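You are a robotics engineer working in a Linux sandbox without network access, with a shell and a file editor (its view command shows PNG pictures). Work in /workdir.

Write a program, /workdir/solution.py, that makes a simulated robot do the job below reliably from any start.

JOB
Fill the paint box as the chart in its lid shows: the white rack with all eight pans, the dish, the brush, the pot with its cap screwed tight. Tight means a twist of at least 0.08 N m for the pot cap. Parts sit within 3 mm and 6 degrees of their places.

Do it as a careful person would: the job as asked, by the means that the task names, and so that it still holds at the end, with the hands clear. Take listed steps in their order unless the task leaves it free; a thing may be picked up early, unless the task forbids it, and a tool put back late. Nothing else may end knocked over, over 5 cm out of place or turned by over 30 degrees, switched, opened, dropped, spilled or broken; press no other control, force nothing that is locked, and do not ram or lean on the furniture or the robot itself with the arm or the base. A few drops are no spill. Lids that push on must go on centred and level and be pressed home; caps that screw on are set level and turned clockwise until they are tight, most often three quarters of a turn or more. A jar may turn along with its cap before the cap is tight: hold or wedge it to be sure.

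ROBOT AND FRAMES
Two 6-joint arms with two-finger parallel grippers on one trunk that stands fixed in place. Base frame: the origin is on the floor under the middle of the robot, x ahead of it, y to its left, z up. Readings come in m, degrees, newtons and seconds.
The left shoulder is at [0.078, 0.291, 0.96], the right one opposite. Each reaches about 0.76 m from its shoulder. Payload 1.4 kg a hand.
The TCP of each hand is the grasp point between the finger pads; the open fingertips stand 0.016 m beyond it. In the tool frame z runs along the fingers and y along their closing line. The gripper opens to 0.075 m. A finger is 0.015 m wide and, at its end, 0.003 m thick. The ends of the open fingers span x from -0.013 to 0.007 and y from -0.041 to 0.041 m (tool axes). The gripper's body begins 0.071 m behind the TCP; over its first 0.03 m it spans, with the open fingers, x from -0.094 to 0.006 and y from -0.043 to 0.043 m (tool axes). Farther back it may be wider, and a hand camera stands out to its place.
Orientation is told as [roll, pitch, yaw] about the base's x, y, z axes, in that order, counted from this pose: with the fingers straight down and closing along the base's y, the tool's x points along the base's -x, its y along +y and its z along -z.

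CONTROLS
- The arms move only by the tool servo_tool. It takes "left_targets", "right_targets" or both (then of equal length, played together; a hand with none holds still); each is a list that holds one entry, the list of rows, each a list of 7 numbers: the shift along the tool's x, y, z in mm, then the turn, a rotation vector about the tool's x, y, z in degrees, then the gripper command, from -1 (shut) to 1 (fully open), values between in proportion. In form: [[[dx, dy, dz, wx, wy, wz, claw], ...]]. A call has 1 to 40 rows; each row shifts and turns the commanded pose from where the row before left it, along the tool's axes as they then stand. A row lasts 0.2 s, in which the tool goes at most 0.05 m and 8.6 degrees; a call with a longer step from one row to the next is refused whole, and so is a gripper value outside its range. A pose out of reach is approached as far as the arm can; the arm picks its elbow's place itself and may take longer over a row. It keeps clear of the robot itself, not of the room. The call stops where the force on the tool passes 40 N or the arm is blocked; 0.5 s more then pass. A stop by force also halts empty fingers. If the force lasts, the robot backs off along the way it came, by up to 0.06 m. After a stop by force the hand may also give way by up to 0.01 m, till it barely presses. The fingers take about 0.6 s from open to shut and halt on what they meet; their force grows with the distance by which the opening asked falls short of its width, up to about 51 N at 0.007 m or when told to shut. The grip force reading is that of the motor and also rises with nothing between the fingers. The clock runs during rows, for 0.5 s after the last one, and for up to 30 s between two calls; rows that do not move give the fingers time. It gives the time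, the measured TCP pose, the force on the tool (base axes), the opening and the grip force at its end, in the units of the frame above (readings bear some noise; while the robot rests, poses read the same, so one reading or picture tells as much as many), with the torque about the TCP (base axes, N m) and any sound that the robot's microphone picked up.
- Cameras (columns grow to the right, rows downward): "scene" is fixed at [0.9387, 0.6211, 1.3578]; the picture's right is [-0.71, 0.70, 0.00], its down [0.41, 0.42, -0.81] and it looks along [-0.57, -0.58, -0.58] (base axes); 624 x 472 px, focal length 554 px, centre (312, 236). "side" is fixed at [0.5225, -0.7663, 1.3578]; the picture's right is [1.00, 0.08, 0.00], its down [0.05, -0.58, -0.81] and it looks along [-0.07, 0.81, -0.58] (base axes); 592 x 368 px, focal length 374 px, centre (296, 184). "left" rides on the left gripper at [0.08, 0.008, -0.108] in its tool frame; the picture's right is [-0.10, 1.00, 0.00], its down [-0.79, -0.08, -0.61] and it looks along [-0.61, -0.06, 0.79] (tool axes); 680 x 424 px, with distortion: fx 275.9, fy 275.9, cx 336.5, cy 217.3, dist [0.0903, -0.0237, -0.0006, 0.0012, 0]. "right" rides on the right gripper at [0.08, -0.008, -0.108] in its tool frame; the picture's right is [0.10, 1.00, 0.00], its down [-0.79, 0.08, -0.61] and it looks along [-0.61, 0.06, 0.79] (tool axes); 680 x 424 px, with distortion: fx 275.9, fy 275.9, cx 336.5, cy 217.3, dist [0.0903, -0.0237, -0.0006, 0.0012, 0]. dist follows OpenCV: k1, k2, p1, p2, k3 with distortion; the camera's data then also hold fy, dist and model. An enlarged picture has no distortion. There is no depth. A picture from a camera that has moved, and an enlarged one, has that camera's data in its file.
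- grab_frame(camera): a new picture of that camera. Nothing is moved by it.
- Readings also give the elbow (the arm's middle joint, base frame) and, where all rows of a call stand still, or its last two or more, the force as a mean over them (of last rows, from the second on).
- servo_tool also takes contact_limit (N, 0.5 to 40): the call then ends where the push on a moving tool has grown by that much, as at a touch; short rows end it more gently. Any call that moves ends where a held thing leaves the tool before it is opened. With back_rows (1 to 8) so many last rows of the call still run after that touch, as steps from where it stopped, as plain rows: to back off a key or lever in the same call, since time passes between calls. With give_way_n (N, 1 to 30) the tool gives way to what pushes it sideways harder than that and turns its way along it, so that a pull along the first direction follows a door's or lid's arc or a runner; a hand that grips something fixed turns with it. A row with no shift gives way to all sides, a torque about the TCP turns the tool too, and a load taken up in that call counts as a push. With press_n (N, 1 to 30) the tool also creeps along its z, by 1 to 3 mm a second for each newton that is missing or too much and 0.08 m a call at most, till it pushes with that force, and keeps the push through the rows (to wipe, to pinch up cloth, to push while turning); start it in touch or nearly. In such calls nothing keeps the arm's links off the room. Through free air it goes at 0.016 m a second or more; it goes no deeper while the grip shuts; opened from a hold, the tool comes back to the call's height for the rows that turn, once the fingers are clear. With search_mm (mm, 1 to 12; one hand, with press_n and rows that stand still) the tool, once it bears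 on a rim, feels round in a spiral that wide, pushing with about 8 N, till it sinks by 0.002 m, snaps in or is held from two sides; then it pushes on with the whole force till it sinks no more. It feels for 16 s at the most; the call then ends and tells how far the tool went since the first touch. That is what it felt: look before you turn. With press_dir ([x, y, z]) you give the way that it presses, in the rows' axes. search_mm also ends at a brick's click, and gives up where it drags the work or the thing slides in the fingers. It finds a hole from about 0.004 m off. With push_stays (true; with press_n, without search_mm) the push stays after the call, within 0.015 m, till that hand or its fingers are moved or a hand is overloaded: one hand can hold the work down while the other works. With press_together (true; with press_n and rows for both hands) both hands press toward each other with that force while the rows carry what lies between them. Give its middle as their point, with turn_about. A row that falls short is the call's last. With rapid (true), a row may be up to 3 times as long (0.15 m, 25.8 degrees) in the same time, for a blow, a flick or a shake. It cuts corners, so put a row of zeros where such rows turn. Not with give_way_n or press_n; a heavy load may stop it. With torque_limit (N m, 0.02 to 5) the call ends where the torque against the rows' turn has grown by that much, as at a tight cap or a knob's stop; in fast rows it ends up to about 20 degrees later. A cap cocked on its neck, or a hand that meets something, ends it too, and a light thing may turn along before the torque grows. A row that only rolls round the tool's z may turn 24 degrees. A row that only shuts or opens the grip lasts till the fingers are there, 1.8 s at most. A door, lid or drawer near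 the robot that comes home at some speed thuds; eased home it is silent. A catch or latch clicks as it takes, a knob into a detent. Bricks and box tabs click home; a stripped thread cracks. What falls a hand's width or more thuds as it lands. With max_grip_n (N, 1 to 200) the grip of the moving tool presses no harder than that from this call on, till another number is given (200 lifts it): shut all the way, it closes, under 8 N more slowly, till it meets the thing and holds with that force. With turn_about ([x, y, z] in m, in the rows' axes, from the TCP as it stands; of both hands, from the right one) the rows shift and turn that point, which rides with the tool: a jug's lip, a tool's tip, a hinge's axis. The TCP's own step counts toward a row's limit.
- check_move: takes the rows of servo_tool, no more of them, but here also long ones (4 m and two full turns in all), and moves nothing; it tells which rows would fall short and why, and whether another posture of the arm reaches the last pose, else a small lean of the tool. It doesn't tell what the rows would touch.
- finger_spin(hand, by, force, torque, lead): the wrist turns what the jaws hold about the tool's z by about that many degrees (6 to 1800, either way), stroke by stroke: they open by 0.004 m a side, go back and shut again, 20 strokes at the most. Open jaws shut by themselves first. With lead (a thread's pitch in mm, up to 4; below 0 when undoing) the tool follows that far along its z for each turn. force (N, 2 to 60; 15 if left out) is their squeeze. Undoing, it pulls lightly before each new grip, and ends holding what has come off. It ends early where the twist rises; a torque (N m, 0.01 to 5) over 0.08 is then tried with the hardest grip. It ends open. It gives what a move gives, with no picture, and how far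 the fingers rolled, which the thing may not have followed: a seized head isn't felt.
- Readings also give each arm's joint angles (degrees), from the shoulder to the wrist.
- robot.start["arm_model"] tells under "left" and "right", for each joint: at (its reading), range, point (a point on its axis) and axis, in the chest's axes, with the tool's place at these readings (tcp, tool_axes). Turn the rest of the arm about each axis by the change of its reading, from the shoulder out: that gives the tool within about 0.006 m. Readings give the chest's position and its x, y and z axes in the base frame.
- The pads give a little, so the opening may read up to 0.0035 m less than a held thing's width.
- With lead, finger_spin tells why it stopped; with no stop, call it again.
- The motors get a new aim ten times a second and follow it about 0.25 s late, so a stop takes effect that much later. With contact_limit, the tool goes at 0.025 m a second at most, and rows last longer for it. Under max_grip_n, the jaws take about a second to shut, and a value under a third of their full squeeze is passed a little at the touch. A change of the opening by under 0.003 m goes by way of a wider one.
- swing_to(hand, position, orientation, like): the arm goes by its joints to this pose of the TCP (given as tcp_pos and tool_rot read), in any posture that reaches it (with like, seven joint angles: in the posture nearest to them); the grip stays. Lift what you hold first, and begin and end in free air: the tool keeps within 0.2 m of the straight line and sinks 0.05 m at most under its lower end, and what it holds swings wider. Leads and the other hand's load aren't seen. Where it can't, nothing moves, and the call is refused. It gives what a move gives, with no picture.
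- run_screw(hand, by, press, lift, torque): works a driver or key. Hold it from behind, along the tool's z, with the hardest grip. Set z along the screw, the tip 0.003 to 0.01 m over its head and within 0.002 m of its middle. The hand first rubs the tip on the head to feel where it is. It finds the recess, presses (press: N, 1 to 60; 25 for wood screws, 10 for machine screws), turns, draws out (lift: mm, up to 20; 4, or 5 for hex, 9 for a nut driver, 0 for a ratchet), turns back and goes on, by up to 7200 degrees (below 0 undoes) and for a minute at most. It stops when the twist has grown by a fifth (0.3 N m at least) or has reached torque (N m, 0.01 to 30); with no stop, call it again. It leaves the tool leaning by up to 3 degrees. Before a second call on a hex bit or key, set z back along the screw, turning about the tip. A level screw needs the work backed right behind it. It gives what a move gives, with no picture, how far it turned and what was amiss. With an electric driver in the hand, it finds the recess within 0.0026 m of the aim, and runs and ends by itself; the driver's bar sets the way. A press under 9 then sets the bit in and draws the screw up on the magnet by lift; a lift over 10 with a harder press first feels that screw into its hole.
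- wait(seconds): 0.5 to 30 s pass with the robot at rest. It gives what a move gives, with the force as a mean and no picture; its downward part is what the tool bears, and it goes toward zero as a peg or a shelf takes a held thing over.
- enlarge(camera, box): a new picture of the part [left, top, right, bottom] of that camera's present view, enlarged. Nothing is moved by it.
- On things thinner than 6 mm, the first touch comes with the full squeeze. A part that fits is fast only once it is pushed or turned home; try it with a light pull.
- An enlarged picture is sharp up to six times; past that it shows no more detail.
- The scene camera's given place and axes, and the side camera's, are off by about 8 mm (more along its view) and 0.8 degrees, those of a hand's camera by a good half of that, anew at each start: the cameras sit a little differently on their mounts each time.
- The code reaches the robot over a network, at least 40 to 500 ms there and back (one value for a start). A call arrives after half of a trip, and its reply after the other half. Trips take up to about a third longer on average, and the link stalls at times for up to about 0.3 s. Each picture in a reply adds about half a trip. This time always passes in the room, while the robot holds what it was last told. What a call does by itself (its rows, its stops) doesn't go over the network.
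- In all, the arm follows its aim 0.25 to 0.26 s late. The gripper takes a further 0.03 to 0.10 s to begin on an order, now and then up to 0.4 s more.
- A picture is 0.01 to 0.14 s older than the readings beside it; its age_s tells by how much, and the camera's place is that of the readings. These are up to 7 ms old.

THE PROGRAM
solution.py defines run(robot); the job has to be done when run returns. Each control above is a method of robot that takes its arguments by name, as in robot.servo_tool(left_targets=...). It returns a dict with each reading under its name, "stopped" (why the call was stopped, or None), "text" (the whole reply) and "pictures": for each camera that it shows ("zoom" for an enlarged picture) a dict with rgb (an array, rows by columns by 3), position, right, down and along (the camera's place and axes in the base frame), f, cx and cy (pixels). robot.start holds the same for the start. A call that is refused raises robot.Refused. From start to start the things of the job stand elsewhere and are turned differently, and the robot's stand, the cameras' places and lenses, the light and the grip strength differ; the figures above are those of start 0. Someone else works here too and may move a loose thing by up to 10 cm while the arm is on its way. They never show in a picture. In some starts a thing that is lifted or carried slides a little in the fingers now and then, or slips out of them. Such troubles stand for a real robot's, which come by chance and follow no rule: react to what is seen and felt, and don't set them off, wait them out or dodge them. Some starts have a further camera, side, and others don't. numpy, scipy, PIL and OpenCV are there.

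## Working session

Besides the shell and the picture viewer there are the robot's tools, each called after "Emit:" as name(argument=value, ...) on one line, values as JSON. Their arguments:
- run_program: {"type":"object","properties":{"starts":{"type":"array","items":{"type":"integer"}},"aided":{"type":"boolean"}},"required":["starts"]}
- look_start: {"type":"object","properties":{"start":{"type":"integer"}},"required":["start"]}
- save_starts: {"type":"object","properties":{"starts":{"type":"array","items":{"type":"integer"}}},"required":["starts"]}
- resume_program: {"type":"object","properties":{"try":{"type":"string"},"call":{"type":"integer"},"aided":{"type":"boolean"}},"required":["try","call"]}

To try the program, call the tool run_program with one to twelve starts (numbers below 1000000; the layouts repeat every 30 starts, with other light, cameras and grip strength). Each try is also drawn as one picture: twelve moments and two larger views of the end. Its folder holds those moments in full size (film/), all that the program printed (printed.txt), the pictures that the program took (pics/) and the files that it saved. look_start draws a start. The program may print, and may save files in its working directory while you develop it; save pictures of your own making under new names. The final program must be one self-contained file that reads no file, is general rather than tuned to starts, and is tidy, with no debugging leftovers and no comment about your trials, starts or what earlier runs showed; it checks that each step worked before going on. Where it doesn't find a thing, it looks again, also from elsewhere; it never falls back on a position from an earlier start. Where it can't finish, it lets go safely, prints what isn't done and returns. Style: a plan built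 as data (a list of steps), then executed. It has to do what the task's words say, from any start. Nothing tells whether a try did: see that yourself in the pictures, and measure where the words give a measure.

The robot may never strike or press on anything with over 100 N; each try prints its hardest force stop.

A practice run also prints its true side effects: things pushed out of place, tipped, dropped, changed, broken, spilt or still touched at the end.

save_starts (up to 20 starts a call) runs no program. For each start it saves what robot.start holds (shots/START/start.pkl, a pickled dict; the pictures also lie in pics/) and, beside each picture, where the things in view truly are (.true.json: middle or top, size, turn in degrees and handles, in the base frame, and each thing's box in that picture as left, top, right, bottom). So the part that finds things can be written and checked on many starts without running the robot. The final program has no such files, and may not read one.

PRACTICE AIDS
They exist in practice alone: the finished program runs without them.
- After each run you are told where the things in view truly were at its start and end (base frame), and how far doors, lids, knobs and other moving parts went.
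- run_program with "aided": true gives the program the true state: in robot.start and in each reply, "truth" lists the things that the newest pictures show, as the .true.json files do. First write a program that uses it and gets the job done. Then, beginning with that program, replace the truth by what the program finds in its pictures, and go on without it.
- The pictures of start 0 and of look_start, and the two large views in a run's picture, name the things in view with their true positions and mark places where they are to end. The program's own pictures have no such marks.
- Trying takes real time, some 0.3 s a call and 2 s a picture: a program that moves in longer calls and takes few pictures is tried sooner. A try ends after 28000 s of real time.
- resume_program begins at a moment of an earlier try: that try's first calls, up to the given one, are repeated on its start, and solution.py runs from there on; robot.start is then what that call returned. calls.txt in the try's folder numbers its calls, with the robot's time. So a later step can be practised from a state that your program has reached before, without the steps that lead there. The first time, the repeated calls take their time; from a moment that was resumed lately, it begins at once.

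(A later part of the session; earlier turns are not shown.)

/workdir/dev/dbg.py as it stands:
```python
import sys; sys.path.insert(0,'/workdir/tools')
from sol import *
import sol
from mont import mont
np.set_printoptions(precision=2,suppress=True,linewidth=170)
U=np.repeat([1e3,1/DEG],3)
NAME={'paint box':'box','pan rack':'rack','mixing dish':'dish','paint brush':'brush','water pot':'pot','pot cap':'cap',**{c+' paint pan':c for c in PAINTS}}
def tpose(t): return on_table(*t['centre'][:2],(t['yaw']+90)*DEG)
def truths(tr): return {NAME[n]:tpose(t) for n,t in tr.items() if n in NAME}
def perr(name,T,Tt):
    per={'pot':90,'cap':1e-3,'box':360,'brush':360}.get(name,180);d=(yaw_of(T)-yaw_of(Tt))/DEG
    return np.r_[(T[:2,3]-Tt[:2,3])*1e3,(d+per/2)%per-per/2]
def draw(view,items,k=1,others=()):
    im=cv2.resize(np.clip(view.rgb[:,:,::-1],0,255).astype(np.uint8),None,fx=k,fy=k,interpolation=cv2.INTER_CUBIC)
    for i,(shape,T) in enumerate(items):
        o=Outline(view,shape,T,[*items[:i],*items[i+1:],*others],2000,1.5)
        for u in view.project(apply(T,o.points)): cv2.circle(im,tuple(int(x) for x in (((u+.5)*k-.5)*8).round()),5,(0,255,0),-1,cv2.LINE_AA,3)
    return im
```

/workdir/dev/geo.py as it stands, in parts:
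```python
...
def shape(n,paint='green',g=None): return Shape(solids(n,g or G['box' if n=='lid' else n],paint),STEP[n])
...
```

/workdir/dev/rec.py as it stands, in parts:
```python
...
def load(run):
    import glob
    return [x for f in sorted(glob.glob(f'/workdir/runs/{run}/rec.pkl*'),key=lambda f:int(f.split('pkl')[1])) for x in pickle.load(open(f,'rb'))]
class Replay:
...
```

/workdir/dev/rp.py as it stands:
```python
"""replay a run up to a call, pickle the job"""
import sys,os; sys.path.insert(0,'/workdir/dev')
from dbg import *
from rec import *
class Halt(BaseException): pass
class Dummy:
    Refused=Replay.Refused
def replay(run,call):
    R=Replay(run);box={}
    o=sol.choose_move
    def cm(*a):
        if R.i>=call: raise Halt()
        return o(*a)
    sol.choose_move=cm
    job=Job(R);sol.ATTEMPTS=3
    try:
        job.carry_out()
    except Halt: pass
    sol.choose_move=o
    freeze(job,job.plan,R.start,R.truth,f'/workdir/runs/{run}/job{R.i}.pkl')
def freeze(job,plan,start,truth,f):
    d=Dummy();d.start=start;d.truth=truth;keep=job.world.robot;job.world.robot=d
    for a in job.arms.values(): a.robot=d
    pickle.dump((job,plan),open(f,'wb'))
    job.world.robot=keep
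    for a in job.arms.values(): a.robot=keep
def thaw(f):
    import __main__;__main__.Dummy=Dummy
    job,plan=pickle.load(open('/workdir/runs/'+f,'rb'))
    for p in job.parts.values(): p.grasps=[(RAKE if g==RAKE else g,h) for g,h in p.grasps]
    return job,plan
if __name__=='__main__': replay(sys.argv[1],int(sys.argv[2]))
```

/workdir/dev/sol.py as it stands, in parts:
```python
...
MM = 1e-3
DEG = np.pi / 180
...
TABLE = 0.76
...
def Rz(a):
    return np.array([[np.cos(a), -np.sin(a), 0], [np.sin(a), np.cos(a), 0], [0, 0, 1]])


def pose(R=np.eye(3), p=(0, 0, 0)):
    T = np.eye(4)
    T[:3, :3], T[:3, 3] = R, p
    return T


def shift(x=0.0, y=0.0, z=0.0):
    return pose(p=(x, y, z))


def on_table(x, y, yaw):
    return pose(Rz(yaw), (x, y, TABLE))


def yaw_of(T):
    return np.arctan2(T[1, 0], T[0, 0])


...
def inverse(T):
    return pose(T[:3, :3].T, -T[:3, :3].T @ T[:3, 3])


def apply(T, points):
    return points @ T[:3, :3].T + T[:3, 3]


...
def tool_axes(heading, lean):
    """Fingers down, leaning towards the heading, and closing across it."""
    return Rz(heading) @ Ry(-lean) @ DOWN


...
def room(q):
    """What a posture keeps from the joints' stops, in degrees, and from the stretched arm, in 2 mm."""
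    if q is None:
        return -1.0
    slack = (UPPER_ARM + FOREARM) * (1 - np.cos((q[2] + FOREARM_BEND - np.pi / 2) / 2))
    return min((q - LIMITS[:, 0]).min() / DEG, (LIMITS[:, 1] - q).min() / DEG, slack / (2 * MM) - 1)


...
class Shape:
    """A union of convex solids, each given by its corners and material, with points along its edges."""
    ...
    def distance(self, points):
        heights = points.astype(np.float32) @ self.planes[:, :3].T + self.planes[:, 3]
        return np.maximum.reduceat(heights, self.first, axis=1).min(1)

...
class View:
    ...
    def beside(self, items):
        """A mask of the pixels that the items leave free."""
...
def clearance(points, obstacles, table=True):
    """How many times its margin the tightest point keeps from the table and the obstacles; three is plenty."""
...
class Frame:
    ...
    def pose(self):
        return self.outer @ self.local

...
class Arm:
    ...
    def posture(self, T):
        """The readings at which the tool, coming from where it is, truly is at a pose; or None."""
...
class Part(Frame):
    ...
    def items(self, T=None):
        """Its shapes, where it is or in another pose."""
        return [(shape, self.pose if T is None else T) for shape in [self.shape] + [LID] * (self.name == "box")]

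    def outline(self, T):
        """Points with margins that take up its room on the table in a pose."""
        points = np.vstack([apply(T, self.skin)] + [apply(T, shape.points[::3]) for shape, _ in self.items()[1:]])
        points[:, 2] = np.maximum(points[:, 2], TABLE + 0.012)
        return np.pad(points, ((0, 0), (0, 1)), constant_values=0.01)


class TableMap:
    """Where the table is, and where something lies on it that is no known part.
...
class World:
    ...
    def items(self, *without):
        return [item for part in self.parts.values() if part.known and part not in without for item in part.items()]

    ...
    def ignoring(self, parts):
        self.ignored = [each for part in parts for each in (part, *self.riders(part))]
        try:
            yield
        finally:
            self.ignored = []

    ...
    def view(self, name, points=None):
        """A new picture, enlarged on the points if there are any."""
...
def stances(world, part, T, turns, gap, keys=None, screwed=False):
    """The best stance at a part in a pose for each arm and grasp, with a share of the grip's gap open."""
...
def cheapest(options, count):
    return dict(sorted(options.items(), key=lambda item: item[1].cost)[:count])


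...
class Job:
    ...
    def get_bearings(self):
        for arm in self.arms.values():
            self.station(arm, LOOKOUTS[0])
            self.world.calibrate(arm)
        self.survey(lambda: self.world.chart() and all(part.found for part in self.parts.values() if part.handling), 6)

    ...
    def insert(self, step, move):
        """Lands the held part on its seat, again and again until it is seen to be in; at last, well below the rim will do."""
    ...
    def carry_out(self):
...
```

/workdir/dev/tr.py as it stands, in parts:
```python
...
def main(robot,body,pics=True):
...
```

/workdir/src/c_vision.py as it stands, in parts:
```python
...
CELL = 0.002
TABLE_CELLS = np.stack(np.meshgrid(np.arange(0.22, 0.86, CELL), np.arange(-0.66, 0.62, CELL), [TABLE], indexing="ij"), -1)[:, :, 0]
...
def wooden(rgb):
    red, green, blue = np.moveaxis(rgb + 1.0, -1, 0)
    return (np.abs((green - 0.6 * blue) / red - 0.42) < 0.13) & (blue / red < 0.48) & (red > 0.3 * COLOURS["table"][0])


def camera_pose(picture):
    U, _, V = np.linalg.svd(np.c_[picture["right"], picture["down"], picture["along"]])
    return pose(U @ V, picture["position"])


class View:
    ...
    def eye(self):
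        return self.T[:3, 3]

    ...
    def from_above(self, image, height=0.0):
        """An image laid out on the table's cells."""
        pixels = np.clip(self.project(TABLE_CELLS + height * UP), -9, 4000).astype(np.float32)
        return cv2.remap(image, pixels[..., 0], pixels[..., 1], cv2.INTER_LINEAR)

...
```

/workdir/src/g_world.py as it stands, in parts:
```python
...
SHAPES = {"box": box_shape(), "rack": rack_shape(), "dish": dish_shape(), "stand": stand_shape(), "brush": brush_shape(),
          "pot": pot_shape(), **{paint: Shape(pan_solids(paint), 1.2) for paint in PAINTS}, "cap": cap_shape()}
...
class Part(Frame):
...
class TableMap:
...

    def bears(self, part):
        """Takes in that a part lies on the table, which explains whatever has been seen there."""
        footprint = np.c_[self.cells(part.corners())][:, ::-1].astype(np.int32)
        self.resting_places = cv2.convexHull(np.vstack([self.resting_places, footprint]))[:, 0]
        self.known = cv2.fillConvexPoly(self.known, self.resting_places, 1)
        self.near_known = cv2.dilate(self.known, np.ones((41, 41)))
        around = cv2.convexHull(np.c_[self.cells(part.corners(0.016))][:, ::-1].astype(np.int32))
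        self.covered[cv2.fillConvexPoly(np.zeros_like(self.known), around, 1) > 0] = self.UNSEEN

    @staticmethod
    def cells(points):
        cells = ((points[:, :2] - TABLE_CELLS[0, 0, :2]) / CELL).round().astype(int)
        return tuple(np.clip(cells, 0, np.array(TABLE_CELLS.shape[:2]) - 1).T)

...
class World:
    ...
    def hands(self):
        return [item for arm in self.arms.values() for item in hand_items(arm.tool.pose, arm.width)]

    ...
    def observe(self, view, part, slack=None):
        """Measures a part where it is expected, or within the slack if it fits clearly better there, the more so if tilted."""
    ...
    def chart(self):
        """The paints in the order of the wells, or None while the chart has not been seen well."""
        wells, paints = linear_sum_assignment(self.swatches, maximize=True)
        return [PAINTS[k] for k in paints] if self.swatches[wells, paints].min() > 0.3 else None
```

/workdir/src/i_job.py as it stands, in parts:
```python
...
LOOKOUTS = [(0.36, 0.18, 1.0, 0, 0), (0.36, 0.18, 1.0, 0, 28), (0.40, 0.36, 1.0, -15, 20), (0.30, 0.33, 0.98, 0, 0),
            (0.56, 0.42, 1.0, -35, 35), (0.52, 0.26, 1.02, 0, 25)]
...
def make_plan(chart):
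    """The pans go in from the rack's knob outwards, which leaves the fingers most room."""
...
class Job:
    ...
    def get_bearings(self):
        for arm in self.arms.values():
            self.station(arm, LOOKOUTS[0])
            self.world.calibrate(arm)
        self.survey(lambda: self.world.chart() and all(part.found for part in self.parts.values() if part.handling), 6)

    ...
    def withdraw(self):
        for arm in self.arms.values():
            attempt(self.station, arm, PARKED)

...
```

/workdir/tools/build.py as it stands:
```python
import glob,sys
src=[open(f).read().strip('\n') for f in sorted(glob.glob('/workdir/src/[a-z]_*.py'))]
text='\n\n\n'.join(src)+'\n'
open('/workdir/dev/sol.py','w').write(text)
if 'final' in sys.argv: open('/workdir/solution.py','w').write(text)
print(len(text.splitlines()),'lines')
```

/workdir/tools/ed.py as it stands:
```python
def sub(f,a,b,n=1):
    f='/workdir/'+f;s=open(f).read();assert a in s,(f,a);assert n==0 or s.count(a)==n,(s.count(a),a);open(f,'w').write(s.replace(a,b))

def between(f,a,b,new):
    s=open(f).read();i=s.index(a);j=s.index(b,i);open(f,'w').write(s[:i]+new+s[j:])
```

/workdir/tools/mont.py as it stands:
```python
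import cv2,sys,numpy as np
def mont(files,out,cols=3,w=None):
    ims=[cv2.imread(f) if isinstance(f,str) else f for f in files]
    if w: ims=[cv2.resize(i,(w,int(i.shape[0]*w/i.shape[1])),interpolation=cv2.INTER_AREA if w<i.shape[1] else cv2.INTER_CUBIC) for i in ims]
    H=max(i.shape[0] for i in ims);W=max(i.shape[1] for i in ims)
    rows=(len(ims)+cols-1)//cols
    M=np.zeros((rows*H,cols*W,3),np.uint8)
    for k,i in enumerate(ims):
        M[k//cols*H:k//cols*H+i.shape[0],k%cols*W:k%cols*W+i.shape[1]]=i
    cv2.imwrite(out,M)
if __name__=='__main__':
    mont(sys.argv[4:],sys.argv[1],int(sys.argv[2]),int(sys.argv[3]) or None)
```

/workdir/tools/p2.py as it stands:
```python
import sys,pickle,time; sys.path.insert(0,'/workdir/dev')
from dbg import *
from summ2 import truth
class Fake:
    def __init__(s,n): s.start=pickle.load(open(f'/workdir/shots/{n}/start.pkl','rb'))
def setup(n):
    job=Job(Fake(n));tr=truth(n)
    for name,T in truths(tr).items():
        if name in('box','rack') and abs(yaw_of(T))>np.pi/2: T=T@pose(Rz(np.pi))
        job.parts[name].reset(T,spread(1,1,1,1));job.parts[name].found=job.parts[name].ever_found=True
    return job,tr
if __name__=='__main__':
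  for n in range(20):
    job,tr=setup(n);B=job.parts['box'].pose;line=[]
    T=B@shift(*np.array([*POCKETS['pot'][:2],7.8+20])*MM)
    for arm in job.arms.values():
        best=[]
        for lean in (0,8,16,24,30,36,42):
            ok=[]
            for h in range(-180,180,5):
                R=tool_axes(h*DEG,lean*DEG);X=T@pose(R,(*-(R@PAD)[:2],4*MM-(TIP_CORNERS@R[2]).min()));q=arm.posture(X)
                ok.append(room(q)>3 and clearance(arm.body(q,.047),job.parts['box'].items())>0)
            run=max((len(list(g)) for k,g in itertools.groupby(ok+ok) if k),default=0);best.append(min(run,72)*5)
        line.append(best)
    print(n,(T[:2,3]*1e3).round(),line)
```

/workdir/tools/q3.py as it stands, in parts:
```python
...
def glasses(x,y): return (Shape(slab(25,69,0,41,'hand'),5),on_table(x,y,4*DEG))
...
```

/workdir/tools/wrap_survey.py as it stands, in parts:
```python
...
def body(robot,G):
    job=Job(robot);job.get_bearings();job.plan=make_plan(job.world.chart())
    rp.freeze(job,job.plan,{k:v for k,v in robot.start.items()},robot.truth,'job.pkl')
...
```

View /tmp/a.png

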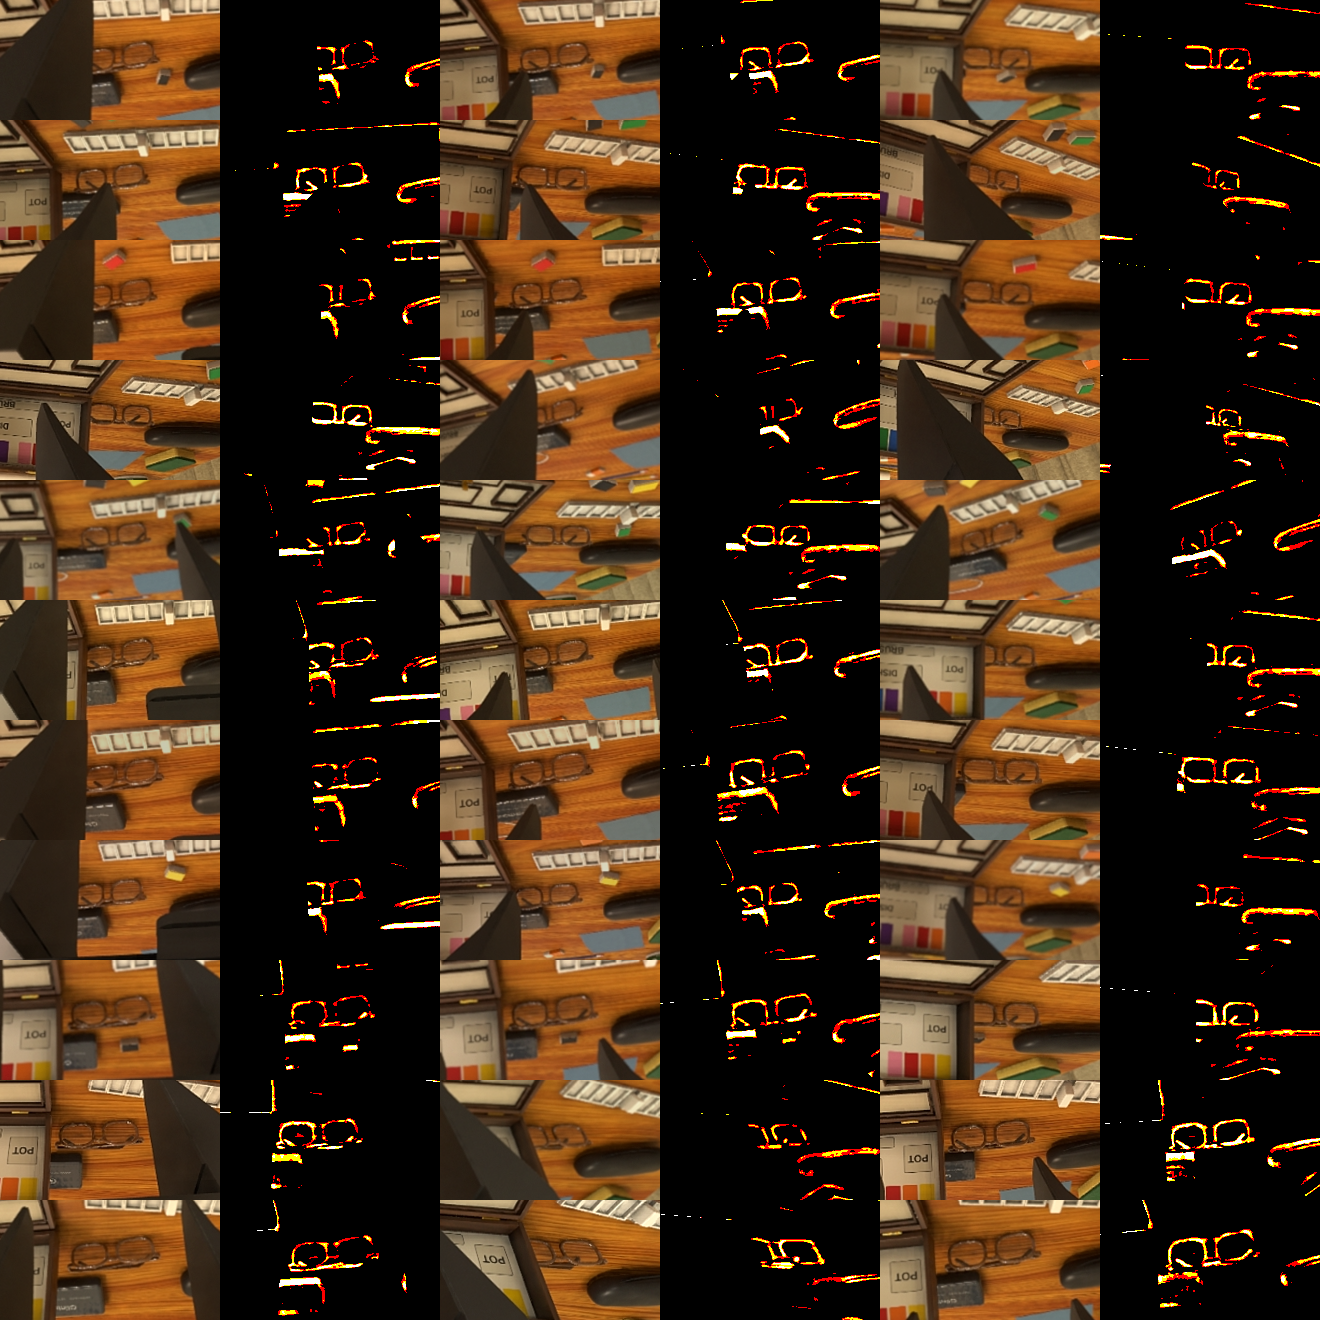

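```bash
cd /workdir && mkdir -p /tmp/dev035 && cp dev/*.py /tmp/dev035/ && cat > tools/q6.py <<'E'
"""collect all wide views of a run by replaying it (with the code of run 035)"""
import sys; sys.path.insert(0,'/tmp/dev035'); sys.path.insert(0,'/workdir/tools')
from dbg import *
from rec import *
for run in sys.argv[1:]:
    R=Replay(run);job=Job(R);L=[];sol.ATTEMPTS=3
    o,b=TableMap.note,TableMap.bears
    def note(s,view,items):
        L.append(('note',cv2.imencode('.png',np.clip(view.rgb*.8,0,255).astype(np.uint8))[1],view.T.copy(),view.f,view.centre,view.size,np.packbits(view.beside(items).astype(bool)),R.i));o(s,view,items)
    def bears(s,part): L.append(('bears',part.name,part.pose));b(s,part)
    TableMap.note,TableMap.bears=note,bears
    try: job.carry_out() if run<'036' else job.get_bearings()
    except BaseException as e: print(run,'ERR',e)
    TableMap.note,TableMap.bears=o,b
    print(run,sum(l[0]=='note' for l in L),flush=True)
    pickle.dump((L,R.truth,{n:p.pose for n,p in job.parts.items()}),open(f'/tmp/all_{run}.pkl','wb'))
E
python tools/q6.py 037_start28 037_start25 037_start24; export OMP_NUM_THREADS=1; nohup python tools/q6.py 035_start312 035_start313 035_start211 035_start317 035_start33 035_start319 035_start300 035_start307 > /tmp/q6.log 2>&1 &
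grep -n "table\.\|TableMap" src/*.py
```

```text
037_start28 6
037_start25 25
037_start24 6
src/c_vision.py:44:        if not exposures or table.mean() > 0.15:
src/c_vision.py:45:            exposures.append(np.median(red[table]) / COLOURS["table"][0] if table.any() else 1.0)
src/g_world.py:74:class TableMap:
src/g_world.py:123:        self.robot, self.kalman, self.table = robot, Filter(), TableMap()
src/g_world.py:300:        """Follows up a part that lies on the table. A long one can seem to fit where it no longer is."""
src/g_world.py:307:            self.table.bears(part)
src/h_planner.py:26:            + 2 * np.hypot(*outward[:2]) + 1.5 * world.table.grazed_by(body))
src/h_planner.py:82:        return (world.table.is_bare(outline, True) and clearance(outline, obstacles) > 1
src/h_planner.py:96:        if (apply(inverse(box.pose) @ nudge(box.pose, twist), back)[:, 0].max() < 0.095 and world.table.is_bare(outlines[0], False)
src/h_planner.py:149:        if drawn and (not picks or world.table.is_bare(part.outline(spot), False)):
src/h_planner.py:325:    tight = [(clearance(points, obstacles) - 0.25, world.table.grazed_by(points)) for points in map(points_at, (start, goal))]
src/h_planner.py:329:        if care > 0.5 and world.table.grazed_by(points) and not any(grazed and d < 0.08 for (_, grazed), d in zip(tight, gone)):
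src/i_job.py:84:            self.world.table.note(view, self.world.items() + self.world.hands())
src/i_job.py:286:        """Holds a part up for the other hand, which takes it by its top and stands it on the table."""
src/i_job.py:562:        """Goes through the plan. A failure may have unseated what the part goes into; a second one calls for a fresh look at the table."""
```

```bash
cd /workdir && cat > tools/q7.py <<'E'
import sys,pickle,time; sys.path.insert(0,'/workdir/dev'); sys.path.insert(0,'/workdir/tools')
from dbg import *
class V(View):
    def __init__(s,e):
        s.rgb=cv2.imdecode(e[1],1).astype(np.float32)/.8;s.T,s.f,s.centre,s.size=e[2:6];s.mask=np.unpackbits(e[6])[:s.size.prod()].reshape(s.size[::-1]).astype(np.float32)
    def beside(s,items): return s.mask
class P:
    def __init__(s,name,T): s.shape,s.pose=SHAPES[name],T
    corners=Part.corners
def build(run,upto=None,TM=None):
    L,tr,poses=pickle.load(open(f'/tmp/all_{run}.pkl','rb'));t=(TM or TableMap)();n=0;maps=[]
    for e in L:
        if e[0]=='note':
            t.note(V(e),[]);n+=1;maps.append((t.heights.copy(),t.covered.copy() if t.covered.ndim==2 else t.covered[0].copy()))
            if n==upto: break
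        else: t.bears(P(*e[1:]))
    return t,tr,maps
def show(h,cov,tr):
    im=cv2.applyColorMap(np.clip(h*1e3*5,0,255).astype(np.uint8),cv2.COLORMAP_INFERNO);im[(h<=0)&(cov>TableMap.SUSPECT)]=(90,60,0)
    for k,t in tr.items():
        if k not in NAME and 'size' in t:
            c=apply(on_table(*t['centre'][:2],t['yaw']*DEG),np.array([[1,1,0],[1,-1,0],[-1,-1,0],[-1,1,0]])*t['size']/2)
            cv2.polylines(im,[np.c_[TableMap.cells(c)][:,::-1].astype(np.int32)],True,(0,255,0))
    return im[::-1,::-1][:270,60:]
if __name__=='__main__':
    ims=[]
    for run in sys.argv[1:]:
        t0=time.time();t,tr,maps=build(run);print(run,len(maps),time.time()-t0)
        ims+=[show(*maps[k],tr) for k in ([-1] if len(maps)<30 else [7,len(maps)//2,-1])]
    ims+=[ims[0]*0]*(-len(ims)%3)
    cv2.imwrite('/tmp/a.png',np.vstack([np.hstack(ims[k:k+3]) for k in range(0,len(ims),3)]))
E
python - <<'E'
import sys; sys.path.insert(0,'/workdir/tools')
from ed import *
between('src/g_world.py','class TableMap:','    def bears(self, part):','''class TableMap:
    """Where the table is, and where something lies on it that is no known part, in layers from the table up.

    One view that shows something on a cell makes it suspect; it takes two to make it taken.
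    """

    UNSEEN, SUSPECT, TAKEN = 0.15, 0.42, 0.5
    LAYERS, LAYER = 6, 0.008

    def __init__(self):
        self.covered = np.full(TABLE_CELLS.shape[:2], self.UNSEEN)
        self.filled = np.full((self.LAYERS, *self.covered.shape), self.UNSEEN, np.float32)
        self.heights = np.zeros_like(self.covered)
        self.known, self.near_known = np.zeros((2, *self.covered.shape), np.uint8)
        self.resting_places = np.zeros((0, 2), np.int32)

    def note(self, view, items):
        """Takes in a view. What is not wood stands out, and so does what thin dark lines enclose, like the rims of glasses."""
        rgb, free = cv2.GaussianBlur(view.rgb, (0, 0), 0.8), cv2.erode(view.beside(items), np.ones((11, 11)))
        strange, red, free = view.from_above(~wooden(rgb) * free) > 0.6, view.from_above(rgb[..., 0]), view.from_above(free) > 0.9
        lines = (red < 0.76 * closed(red, 9)) & free & ~(cv2.blur(np.float32(strange), (7, 7)) > 0.2)
        strange = np.float32(np.maximum(strange, closed(np.float32(lines), 25)))
        self.covered += 0.35 * ((cv2.blur(strange, (9, 9)) > 0.06) - self.covered) * free
        foot = (view.eye - TABLE_CELLS[0, 0])[1::-1] / CELL
        for k, layer in enumerate(self.filled):
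            scale = 1 - k * self.LAYER / (view.eye[2] - TABLE)
            shown, seen = cv2.warpAffine(np.dstack([strange, np.float32(free)]), np.c_[scale * np.eye(2), (1 - scale) * foot], free.shape[::-1]).transpose(2, 0, 1)
            layer += 0.35 * (shown - layer) * seen
        self.heights = self.LAYER * np.logical_and.accumulate(self.filled > self.TAKEN).sum(0)

''')
sub('src/c_vision.py','def camera_pose(picture):','''def closed(image, size):
    return cv2.morphologyEx(image, cv2.MORPH_CLOSE, np.ones((size, size)))


def camera_pose(picture):''')
E
cat tools/ed.py; python tools/build.py; python tools/q7.py 037_start28 037_start25 037_start24; cat /tmp/q6.log
```

```text
def sub(f,a,b,n=1):
    f='/workdir/'+f;s=open(f).read();assert a in s,(f,a);assert n==0 or s.count(a)==n,(s.count(a),a);open(f,'w').write(s.replace(a,b))

def between(f,a,b,new):
    s=open(f).read();i=s.index(a);j=s.index(b,i);open(f,'w').write(s[:i]+new+s[j:])
2439 lines
037_start28 6 0.3691558837890625
037_start25 25 1.4273943901062012
037_start24 6 0.295987606048584
```

View /tmp/a.png

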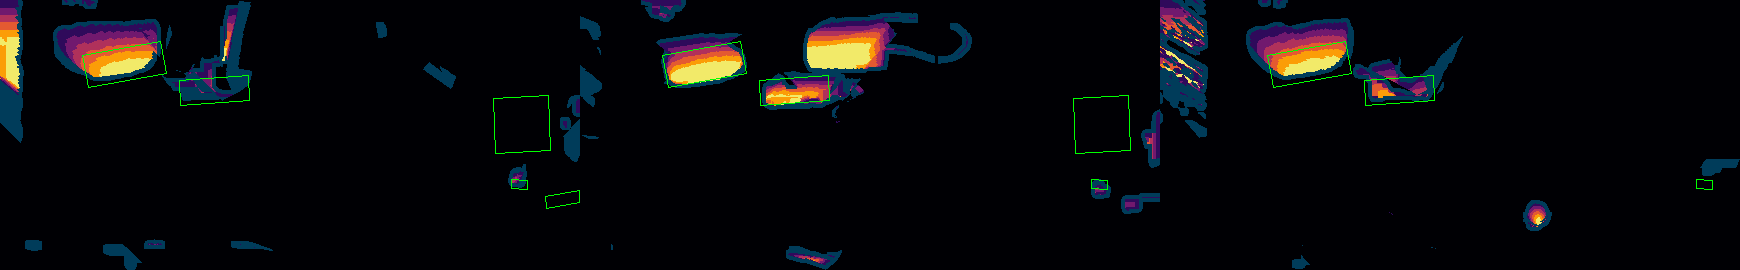

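```bash
cd /workdir && cat > tools/q8.py <<'E'
import sys; sys.path.insert(0,'/workdir/dev'); sys.path.insert(0,'/workdir/tools')
from p3 import *
from rp import thaw
GL=Shape([([(x,y,z) for y in (-69,69) for x,z in ((-25,0),(-25,41),(-17,41),(25,15),(25,0))],'hand')],5)
CASE=Shape([([(32*np.cos(a)*c*k,np.sign(np.sin(a))*47+32*np.sin(a)*c*k,20+20*s) for a in np.arange(.1,6.3,.4) for c,s in ((1,0),(.8,.7),(.8,-.7),(.4,1),(.4,-1)) for k in (1,)],'hand')],5)
def clutter(dx,dy): return [(GL,on_table(.678+dx,.07+dy,4*DEG)),(CASE,on_table(.73+dx,.25+dy,10*DEG))]
def dist(b,items): return [s.distance(apply(inverse(T),b[:,:3])).min()*1e3 for s,T in items]
if __name__=='__main__':
  job,plan=thaw('037_start28/job.pkl');w=job.world;C=clutter(.007,.007);arm=w.arms['left'];part=job.parts['black'];P=part.pose;out=[]
  shape=part.shape
  for hd in range(-60,46,15):
    heading=hd*DEG-yaw_of(P)
    line=shape.points[np.abs(shape.points@Rz(heading)[:,1])<1.5*MM];edge=line[(line@Rz(heading)@[.35,0,1]).argmax()]
    for lean in (44,50,56,62,68):
      for roll in (-105,-90,-75,-60,-45,-30,0,30,45,60,75,90,105):
        s=np.sign(roll);hold=pose(tool_axes(heading,lean*DEG)@Rz(roll*DEG),edge)@shift(.002 if abs(roll)>=90 else -.0064,s*.004,-.009)
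        T=P@hold;q=arm.posture(T)
        if room(q)<1 or room(arm.posture(shift(z=.035)@T))<.5: continue
        b=arm.body(q,.001)
        if clearance(b,[])<.35: continue
        d0=dist(b,C)
        for pull in (-30,0,30):
            way=-Rz((hd+pull)*DEG)[:,0]
            out.append((min(min(dist(b+np.r_[way*l,0],C)) for l in (0,.015,.03)),hd,lean,roll,pull,room(q),d0,[min(dist(b+np.r_[way*l,0],C)) for l in (.03,.045,.06)],min(dist(part.outline(shift(*way*.03)@P),C))))
  for o in sorted(out,key=lambda o:-o[0])[:25]: print(np.round(o[:6],1),np.round(o[6]),np.round(o[7]),round(o[8]))
  for l in (0,.01,.02,.03,.04,.05,.06):
    for hd in (-35,-20,-5):
        T=shift(*-Rz(hd*DEG)[:,0]*l)@P
        with w.ignoring([p for p in job.parts.values() if p.name!='box']):
            print(l,hd,[(i,round(s.cost,1),np.round(dist(s.body,C))) for (a,i),s in cheapest(stances(w,part,T,part.handling.turns,1),3).items()])
E
python tools/q8.py; cat /tmp/q6.log
```

```text
[  8.1 -15.   62.  -60.    0.    5.7] [8. 9.] [9. 7. 4.] 1
[  5.6   0.   56.  -60.  -30.    2.6] [ 8. 12.] [6. 4. 5.] 5
[  5.3 -30.   56.   60.  -30.    3.2] [ 5. 13.] [ 7.  8. -2.] 6
[  4.9   0.   62.  -60.  -30.   10. ] [ 5. 10.] [6. 5. 6.] 5
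[  4.4   0.   56.  -60.    0.    2.6] [ 8. 12.] [ 4.  2. -3.] 0
[  3.2 -15.   62.  -60.   30.    5.7] [8. 9.] [ 3.  0. -6.] 0
[  3.  -30.   56.   60.    0.    3.2] [ 5. 13.] [7. 7. 5.] 5
[  1.3 -15.   62.  -60.  -30.    5.7] [8. 9.] [ 1. -5. -6.] 10
[  0.9   0.   62.  -60.    0.   10. ] [ 5. 10.] [ 1. -1. -4.] 0
[  0.3   0.   56.  -75.  -30.    6.2] [3. 2.] [2. 3. 5.] 5
[ -0.2   0.   56.  -75.    0.    6.2] [3. 2.] [-0. -2. -5.] 0
[ -0.3 -45.   56.   75.  -30.    3.8] [-0.  1.] [  1.  -1. -10.] 1
[ -0.3 -45.   56.   75.    0.    3.8] [-0.  1.] [1. 3. 7.] 10
[ -0.3 -45.   56.   75.   30.    3.8] [-0.  1.] [ 1. -3. -6.] 1
[ -0.7   0.   62.  -75.  -30.   12.8] [1. 1.] [2. 3. 5.] 5
[ -1.1 -15.   62.  -75.   30.    7.6] [11. -1.] [-0. -3. -8.] 0
[ -1.1 -30.   56.   75.   30.    7. ] [-1.  8.] [-1. -3. -6.] 0
[ -1.2   0.   68.  -75.  -30.   17.5] [-1.  0.] [2. 3. 6.] 5
[ -1.7   0.   50.  -90.  -30.    1.4] [5. 6.] [1. 8. 9.] 5
[  -1.8    0.    50.  -105.     0.     4.4] [2. 6.] [ 1. -2. -3.] 0
[  -2.1    0.    50.  -105.   -30.     4.4] [2. 6.] [-2.  3.  8.] 5
[ -2.1 -15.   62.  -75.    0.    7.6] [11. -1.] [1. 6. 3.] 1
[ -2.3   0.   50.  -90.   30.    1.4] [5. 6.] [-0. -1. -6.] 2
[ -2.4   0.   68.  -75.    0.   17.5] [-1.  0.] [-2. -5. -6.] 0
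[ -2.5   0.   62.  -75.    0.   12.8] [1. 1.] [-2. -1. -6.] 0
0 -35 []
0 -20 []
0 -5 []
0.01 -35 [(36, np.float64(10.7), array([ 9., 11.], dtype=float32))]
0.01 -20 [(36, np.float64(10.2), array([ 9., 13.], dtype=float32))]
0.01 -5 [(36, np.float64(10.1), array([ 8., 16.], dtype=float32))]
0.02 -35 [(36, np.float64(8.1), array([ 5., 11.], dtype=float32)), (8, np.float64(8.6), array([8., 7.], dtype=float32))]
0.02 -20 [(8, np.float64(7.8), array([ 6., 11.], dtype=float32)), (36, np.float64(7.9), array([ 3., 15.], dtype=float32)), (35, np.float64(19.1), array([ 3., 15.], dtype=float32))]
0.02 -5 [(8, np.float64(7.7), array([ 6., 16.], dtype=float32)), (36, np.float64(7.9), array([ 2., 20.], dtype=float32)), (35, np.float64(18.4), array([ 3., 19.], dtype=float32))]
0.03 -35 [(8, np.float64(6.1), array([3., 7.], dtype=float32)), (36, np.float64(7.4), array([-0.,  9.], dtype=float32)), (35, np.float64(8.2), array([0., 9.], dtype=float32))]
0.03 -20 [(8, np.float64(5.9), array([ 1., 14.], dtype=float32)), (36, np.float64(7.3), array([-3., 16.], dtype=float32)), (35, np.float64(7.8), array([-3., 16.], dtype=float32))]
0.03 -5 [(8, np.float64(5.9), array([-0., 20.], dtype=float32)), (36, np.float64(7.3), array([-4., 23.], dtype=float32)), (35, np.float64(7.7), array([-4., 23.], dtype=float32))]
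0.04 -35 [(8, np.float64(5.5), array([-1.,  4.], dtype=float32)), (7, np.float64(6.2), array([-1.,  4.], dtype=float32)), (35, np.float64(7.0), array([1., 8.], dtype=float32))]
0.04 -20 [(8, np.float64(5.4), array([-5., 14.], dtype=float32)), (7, np.float64(5.6), array([-5., 14.], dtype=float32)), (35, np.float64(6.8), array([-8., 18.], dtype=float32))]
0.04 -5 [(8, np.float64(5.4), array([-7., 23.], dtype=float32)), (7, np.float64(5.6), array([-6., 23.], dtype=float32)), (35, np.float64(6.8), array([-10.,  26.], dtype=float32))]
0.05 -35 [(7, np.float64(5.0), array([1., 4.], dtype=float32)), (8, np.float64(5.2), array([1., 4.], dtype=float32)), (35, np.float64(6.6), array([4., 9.], dtype=float32))]
0.05 -20 [(7, np.float64(4.8), array([-9., 16.], dtype=float32)), (8, np.float64(5.2), array([-9., 16.], dtype=float32)), (6, np.float64(6.4), array([-8., 16.], dtype=float32))]
0.05 -5 [(7, np.float64(4.8), array([-12.,  26.], dtype=float32)), (8, np.float64(5.2), array([-12.,  27.], dtype=float32)), (6, np.float64(6.4), array([-11.,  26.], dtype=float32))]
0.06 -35 [(7, np.float64(4.6), array([5., 5.], dtype=float32)), (8, np.float64(5.1), array([5., 6.], dtype=float32)), (6, np.float64(5.2), array([5., 5.], dtype=float32))]
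0.06 -20 [(7, np.float64(4.5), array([-7., 18.], dtype=float32)), (6, np.float64(4.7), array([-7., 18.], dtype=float32)), (8, np.float64(5.0), array([-7., 18.], dtype=float32))]
0.06 -5 [(7, np.float64(4.4), array([-15.,  31.], dtype=float32)), (6, np.float64(4.6), array([-15.,  31.], dtype=float32)), (8, np.float64(5.0), array([-16.,  31.], dtype=float32))]
```

```bash
cd /workdir && cat /tmp/q6.log; python - <<'E'
import sys; sys.path.insert(0,'/workdir/tools')
from ed import *
sub('src/i_job.py',"if part.handling), 6)","if part.handling), 2 * len(LOOKOUTS))")
sub('src/g_world.py',"""        self.covered[cv2.fillConvexPoly(np.zeros_like(self.known), around, 1) > 0] = self.UNSEEN
""","""        around = cv2.fillConvexPoly(np.zeros_like(self.known), around, 1) > 0
        self.covered[around] = self.filled[:, around] = self.UNSEEN
""")
E
python tools/build.py; cat > tools/wrap_survey.py <<'E'
import sys; sys.path.insert(0,'/workdir/dev')
from tr import *
import rp
def body(robot,G):
    L=[];o,b=TableMap.note,TableMap.bears
    def pack(view,items): return ('note',cv2.imencode('.png',np.clip(view.rgb*.8,0,255).astype(np.uint8))[1],view.T.copy(),view.f,view.centre,view.size,np.packbits(view.beside(items).astype(bool)),view.name)
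    def note(s,view,items): L.append(pack(view,items));o(s,view,items)
    def bears(s,part): L.append(('bears',part.name,part.pose));b(s,part)
    TableMap.note,TableMap.bears=note,bears
    job=Job(robot);job.get_bearings();job.plan=make_plan(job.world.chart());w=job.world
    rp.freeze(job,job.plan,{k:v for k,v in robot.start.items()},robot.truth,'job.pkl')
    job.withdraw();v=w.view('scene');w.observe(v,job.parts['box']);w.observe(v,job.parts['rack']);v.T=v.camera.pose
    L.append(('scene',*pack(v,w.items()+w.hands())[1:]))
    pickle.dump((L,robot.truth,{n:p.pose for n,p in job.parts.items()}),open('all.pkl','wb'))
import pickle
def run(robot): main(robot,body)
E
cp tools/wrap_survey.py solution.py
```

```text
035_start312 44
2440 lines
```

Emit:
run_program(starts=[58,88,118,55], aided=true)

```text
start 58: the program ran to its end; ended at 83 s after 33 calls; force stops 0; side effects: none; picture: runs/039_start58/film.png
truly, at the start (base frame, m): paint box middle [0.545, -0.13, 0.773], turned -90.0 degrees; pan rack middle [0.572, 0.157, 0.774], turned -94.0 degrees; yellow paint pan middle [0.511, 0.04, 0.768], turned 6.0 degrees; orange paint pan middle [0.508, 0.198, 0.768], turned -163.0 degrees; red paint pan middle [0.508, 0.279, 0.768], turned -113.0 degrees; pink paint pan middle [0.401, 0.191, 0.768], turned -69.0 degrees; purple paint pan middle [0.44, 0.278, 0.768], turned 116.0 degrees; blue paint pan middle [0.417, -0.159, 0.768], turned 43.0 degrees; green paint pan middle [0.432, 0.235, 0.768], turned -90.0 degrees; black paint pan middle [0.746, 0.134, 0.768], turned -110.0 degrees; mixing dish middle [0.678, -0.335, 0.768], turned -126.0 degrees; water pot middle [0.57, -0.324, 0.774], turned -124.0 degrees; paint brush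 middle [0.45, -0.305, 0.766], turned -89.0 degrees; pot cap middle [0.557, -0.445, 0.766], turned 11.0 degrees; gold star middle [0.49, -0.54, 0.782], turned -91.0 degrees; cross beam middle [0.46, -0.685, 0.765], turned -86.0 degrees
truly, at the end (base frame, m): paint box middle [0.545, -0.13, 0.773], turned -90.0 degrees; pan rack middle [0.572, 0.157, 0.774], turned -94.0 degrees; yellow paint pan middle [0.511, 0.04, 0.768], turned 6.0 degrees; orange paint pan middle [0.508, 0.198, 0.768], turned -163.0 degrees; red paint pan middle [0.508, 0.279, 0.768], turned -113.0 degrees; pink paint pan middle [0.401, 0.191, 0.768], turned -69.0 degrees; purple paint pan middle [0.44, 0.278, 0.768], turned 116.0 degrees; blue paint pan middle [0.417, -0.159, 0.768], turned 43.0 degrees; green paint pan middle [0.432, 0.235, 0.768], turned -90.0 degrees; black paint pan middle [0.746, 0.134, 0.768], turned -110.0 degrees; mixing dish middle [0.678, -0.335, 0.768], turned -126.0 degrees; water pot middle [0.57, -0.324, 0.774], turned -124.0 degrees; paint brush middle [0.45, -0.305, 0.766], turned -89.0 degrees; pot cap middle [0.557, -0.445, 0.766], turned 11.0 degrees; gold star middle [0.49, -0.54, 0.782], turned -91.0 degrees; cross beam middle [0.46, -0.685, 0.765], turned -86.0 degrees
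truly, parts that move: paint box lid turns from 0 (shut) to 110 (open) degrees: 110 at the start, 110 to 110 on the way, 110 at the end

start 88: the program ran to its end; ended at 86 s after 38 calls; force stops 0; side effects: none; picture: runs/039_start88/film.png
truly, at the start (base frame, m): paint box middle [0.545, -0.13, 0.773], turned -90.0 degrees; pan rack middle [0.572, 0.157, 0.774], turned -94.0 degrees; yellow paint pan middle [0.511, 0.04, 0.768], turned 6.0 degrees; orange paint pan middle [0.508, 0.198, 0.768], turned -163.0 degrees; red paint pan middle [0.508, 0.279, 0.768], turned -113.0 degrees; pink paint pan middle [0.401, 0.191, 0.768], turned -69.0 degrees; purple paint pan middle [0.44, 0.278, 0.768], turned 116.0 degrees; blue paint pan middle [0.417, -0.159, 0.768], turned 43.0 degrees; green paint pan middle [0.432, 0.235, 0.768], turned -90.0 degrees; black paint pan middle [0.746, 0.134, 0.768], turned -110.0 degrees; mixing dish middle [0.678, -0.335, 0.768], turned -126.0 degrees; water pot middle [0.57, -0.324, 0.774], turned -124.0 degrees; paint brush middle [0.45, -0.305, 0.766], turned -89.0 degrees; pot cap middle [0.557, -0.445, 0.766], turned 11.0 degrees; gold star middle [0.49, -0.54, 0.782], turned -91.0 degrees; cross beam middle [0.46, -0.685, 0.765], turned -86.0 degrees
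truly, at the end (base frame, m): paint box middle [0.545, -0.13, 0.773], turned -90.0 degrees; pan rack middle [0.572, 0.157, 0.774], turned -94.0 degrees; yellow paint pan middle [0.511, 0.04, 0.768], turned 6.0 degrees; orange paint pan middle [0.508, 0.198, 0.768], turned -163.0 degrees; red paint pan middle [0.508, 0.279, 0.768], turned -113.0 degrees; pink paint pan middle [0.401, 0.191, 0.768], turned -69.0 degrees; purple paint pan middle [0.44, 0.278, 0.768], turned 116.0 degrees; blue paint pan middle [0.417, -0.159, 0.768], turned 43.0 degrees; green paint pan middle [0.432, 0.235, 0.768], turned -90.0 degrees; black paint pan middle [0.746, 0.134, 0.768], turned -110.0 degrees; mixing dish middle [0.678, -0.335, 0.768], turned -126.0 degrees; water pot middle [0.57, -0.324, 0.774], turned -124.0 degrees; paint brush middle [0.45, -0.305, 0.766], turned -89.0 degrees; pot cap middle [0.557, -0.445, 0.766], turned 11.0 degrees; gold star middle [0.49, -0.54, 0.782], turned -91.0 degrees; cross beam middle [0.46, -0.685, 0.765], turned -86.0 degrees
truly, parts that move: paint box lid turns from 0 (shut) to 110 (open) degrees: 110 at the start, 110 to 110 on the way, 110 at the end

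start 118: the program ran to its end; ended at 88 s after 31 calls; force stops 0; side effects: none; picture: runs/039_start118/film.png
truly, at the start (base frame, m): paint box middle [0.545, -0.13, 0.773], turned -90.0 degrees; pan rack middle [0.572, 0.157, 0.774], turned -94.0 degrees; yellow paint pan middle [0.511, 0.04, 0.768], turned 6.0 degrees; orange paint pan middle [0.508, 0.198, 0.768], turned -163.0 degrees; red paint pan middle [0.508, 0.279, 0.768], turned -113.0 degrees; pink paint pan middle [0.401, 0.191, 0.768], turned -69.0 degrees; purple paint pan middle [0.44, 0.278, 0.768], turned 116.0 degrees; blue paint pan middle [0.417, -0.159, 0.768], turned 43.0 degrees; green paint pan middle [0.432, 0.235, 0.768], turned -90.0 degrees; black paint pan middle [0.746, 0.134, 0.768], turned -110.0 degrees; mixing dish middle [0.678, -0.335, 0.768], turned -126.0 degrees; water pot middle [0.57, -0.324, 0.774], turned -124.0 degrees; paint brush middle [0.45, -0.305, 0.766], turned -89.0 degrees; pot cap middle [0.557, -0.445, 0.766], turned 11.0 degrees; gold star middle [0.49, -0.54, 0.782], turned -91.0 degrees; cross beam middle [0.46, -0.685, 0.765], turned -86.0 degrees
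truly, at the end (base frame, m): paint box middle [0.545, -0.13, 0.773], turned -90.0 degrees; pan rack middle [0.572, 0.157, 0.774], turned -94.0 degrees; yellow paint pan middle [0.511, 0.04, 0.768], turned 6.0 degrees; orange paint pan middle [0.508, 0.198, 0.768], turned -163.0 degrees; red paint pan middle [0.508, 0.279, 0.768], turned -113.0 degrees; pink paint pan middle [0.401, 0.191, 0.768], turned -69.0 degrees; purple paint pan middle [0.44, 0.278, 0.768], turned 116.0 degrees; blue paint pan middle [0.417, -0.159, 0.768], turned 43.0 degrees; green paint pan middle [0.432, 0.235, 0.768], turned -90.0 degrees; black paint pan middle [0.746, 0.134, 0.768], turned -110.0 degrees; mixing dish middle [0.678, -0.335, 0.768], turned -126.0 degrees; water pot middle [0.57, -0.324, 0.774], turned -124.0 degrees; paint brush middle [0.45, -0.305, 0.766], turned -89.0 degrees; pot cap middle [0.557, -0.445, 0.766], turned 11.0 degrees; gold star middle [0.49, -0.54, 0.782], turned -91.0 degrees; cross beam middle [0.46, -0.685, 0.765], turned -86.0 degrees
truly, parts that move: paint box lid turns from 0 (shut) to 110 (open) degrees: 110 at the start, 110 to 110 on the way, 110 at the end

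start 55: the program ran to its end; ended at 139 s after 61 calls; force stops 0; side effects: none; picture: runs/039_start55/film.png
truly, at the start (base frame, m): paint box middle [0.54, -0.135, 0.773], turned -92.0 degrees; pan rack middle [0.603, 0.279, 0.774], turned 87.0 degrees; yellow paint pan middle [0.408, -0.163, 0.768], turned -132.0 degrees; orange paint pan middle [0.502, 0.235, 0.768], turned 171.0 degrees; red paint pan middle [0.596, 0.08, 0.768], turned 33.0 degrees; pink paint pan middle [0.506, 0.157, 0.768], turned -67.0 degrees; purple paint pan middle [0.453, 0.145, 0.768], turned 123.0 degrees; blue paint pan middle [0.678, -0.041, 0.768], turned -35.0 degrees; green paint pan middle [0.469, 0.088, 0.768], turned -173.0 degrees; black paint pan middle [0.407, 0.198, 0.768], turned -172.0 degrees; mixing dish middle [0.597, -0.371, 0.768], turned -80.0 degrees; water pot middle [0.688, -0.346, 0.774], turned -112.0 degrees; paint brush middle [0.427, -0.284, 0.766], turned -85.0 degrees; pot cap middle [0.484, -0.365, 0.766], turned -4.0 degrees; paint box lid middle [0.653, -0.138, 0.836], turned to 110.0 degrees (shut 0.0, open 110.0)
truly, at the end (base frame, m): paint box middle [0.54, -0.135, 0.773], turned -92.0 degrees; pan rack middle [0.603, 0.279, 0.774], turned 87.0 degrees; yellow paint pan middle [0.408, -0.163, 0.768], turned -132.0 degrees; orange paint pan middle [0.502, 0.235, 0.768], turned 171.0 degrees; red paint pan middle [0.596, 0.08, 0.768], turned 33.0 degrees; pink paint pan middle [0.506, 0.157, 0.768], turned -67.0 degrees; purple paint pan middle [0.453, 0.145, 0.768], turned 123.0 degrees; blue paint pan middle [0.678, -0.041, 0.768], turned -35.0 degrees; green paint pan middle [0.469, 0.088, 0.768],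 turned -173.0 degrees; black paint pan middle [0.407, 0.198, 0.768], turned -172.0 degrees; mixing dish middle [0.597, -0.371, 0.768], turned -80.0 degrees; water pot middle [0.688, -0.346, 0.774], turned -112.0 degrees; paint brush middle [0.427, -0.284, 0.766], turned -85.0 degrees; pot cap middle [0.484, -0.365, 0.766], turned -4.0 degrees; gold star middle [0.49, -0.54, 0.782], turned -91.0 degrees; cross beam middle [0.46, -0.685, 0.765], turned -86.0 degrees
truly, parts that move: paint box lid turns from 0 (shut) to 110 (open) degrees: 110 at the start, 110 to 110 on the way, 110 at the end
```

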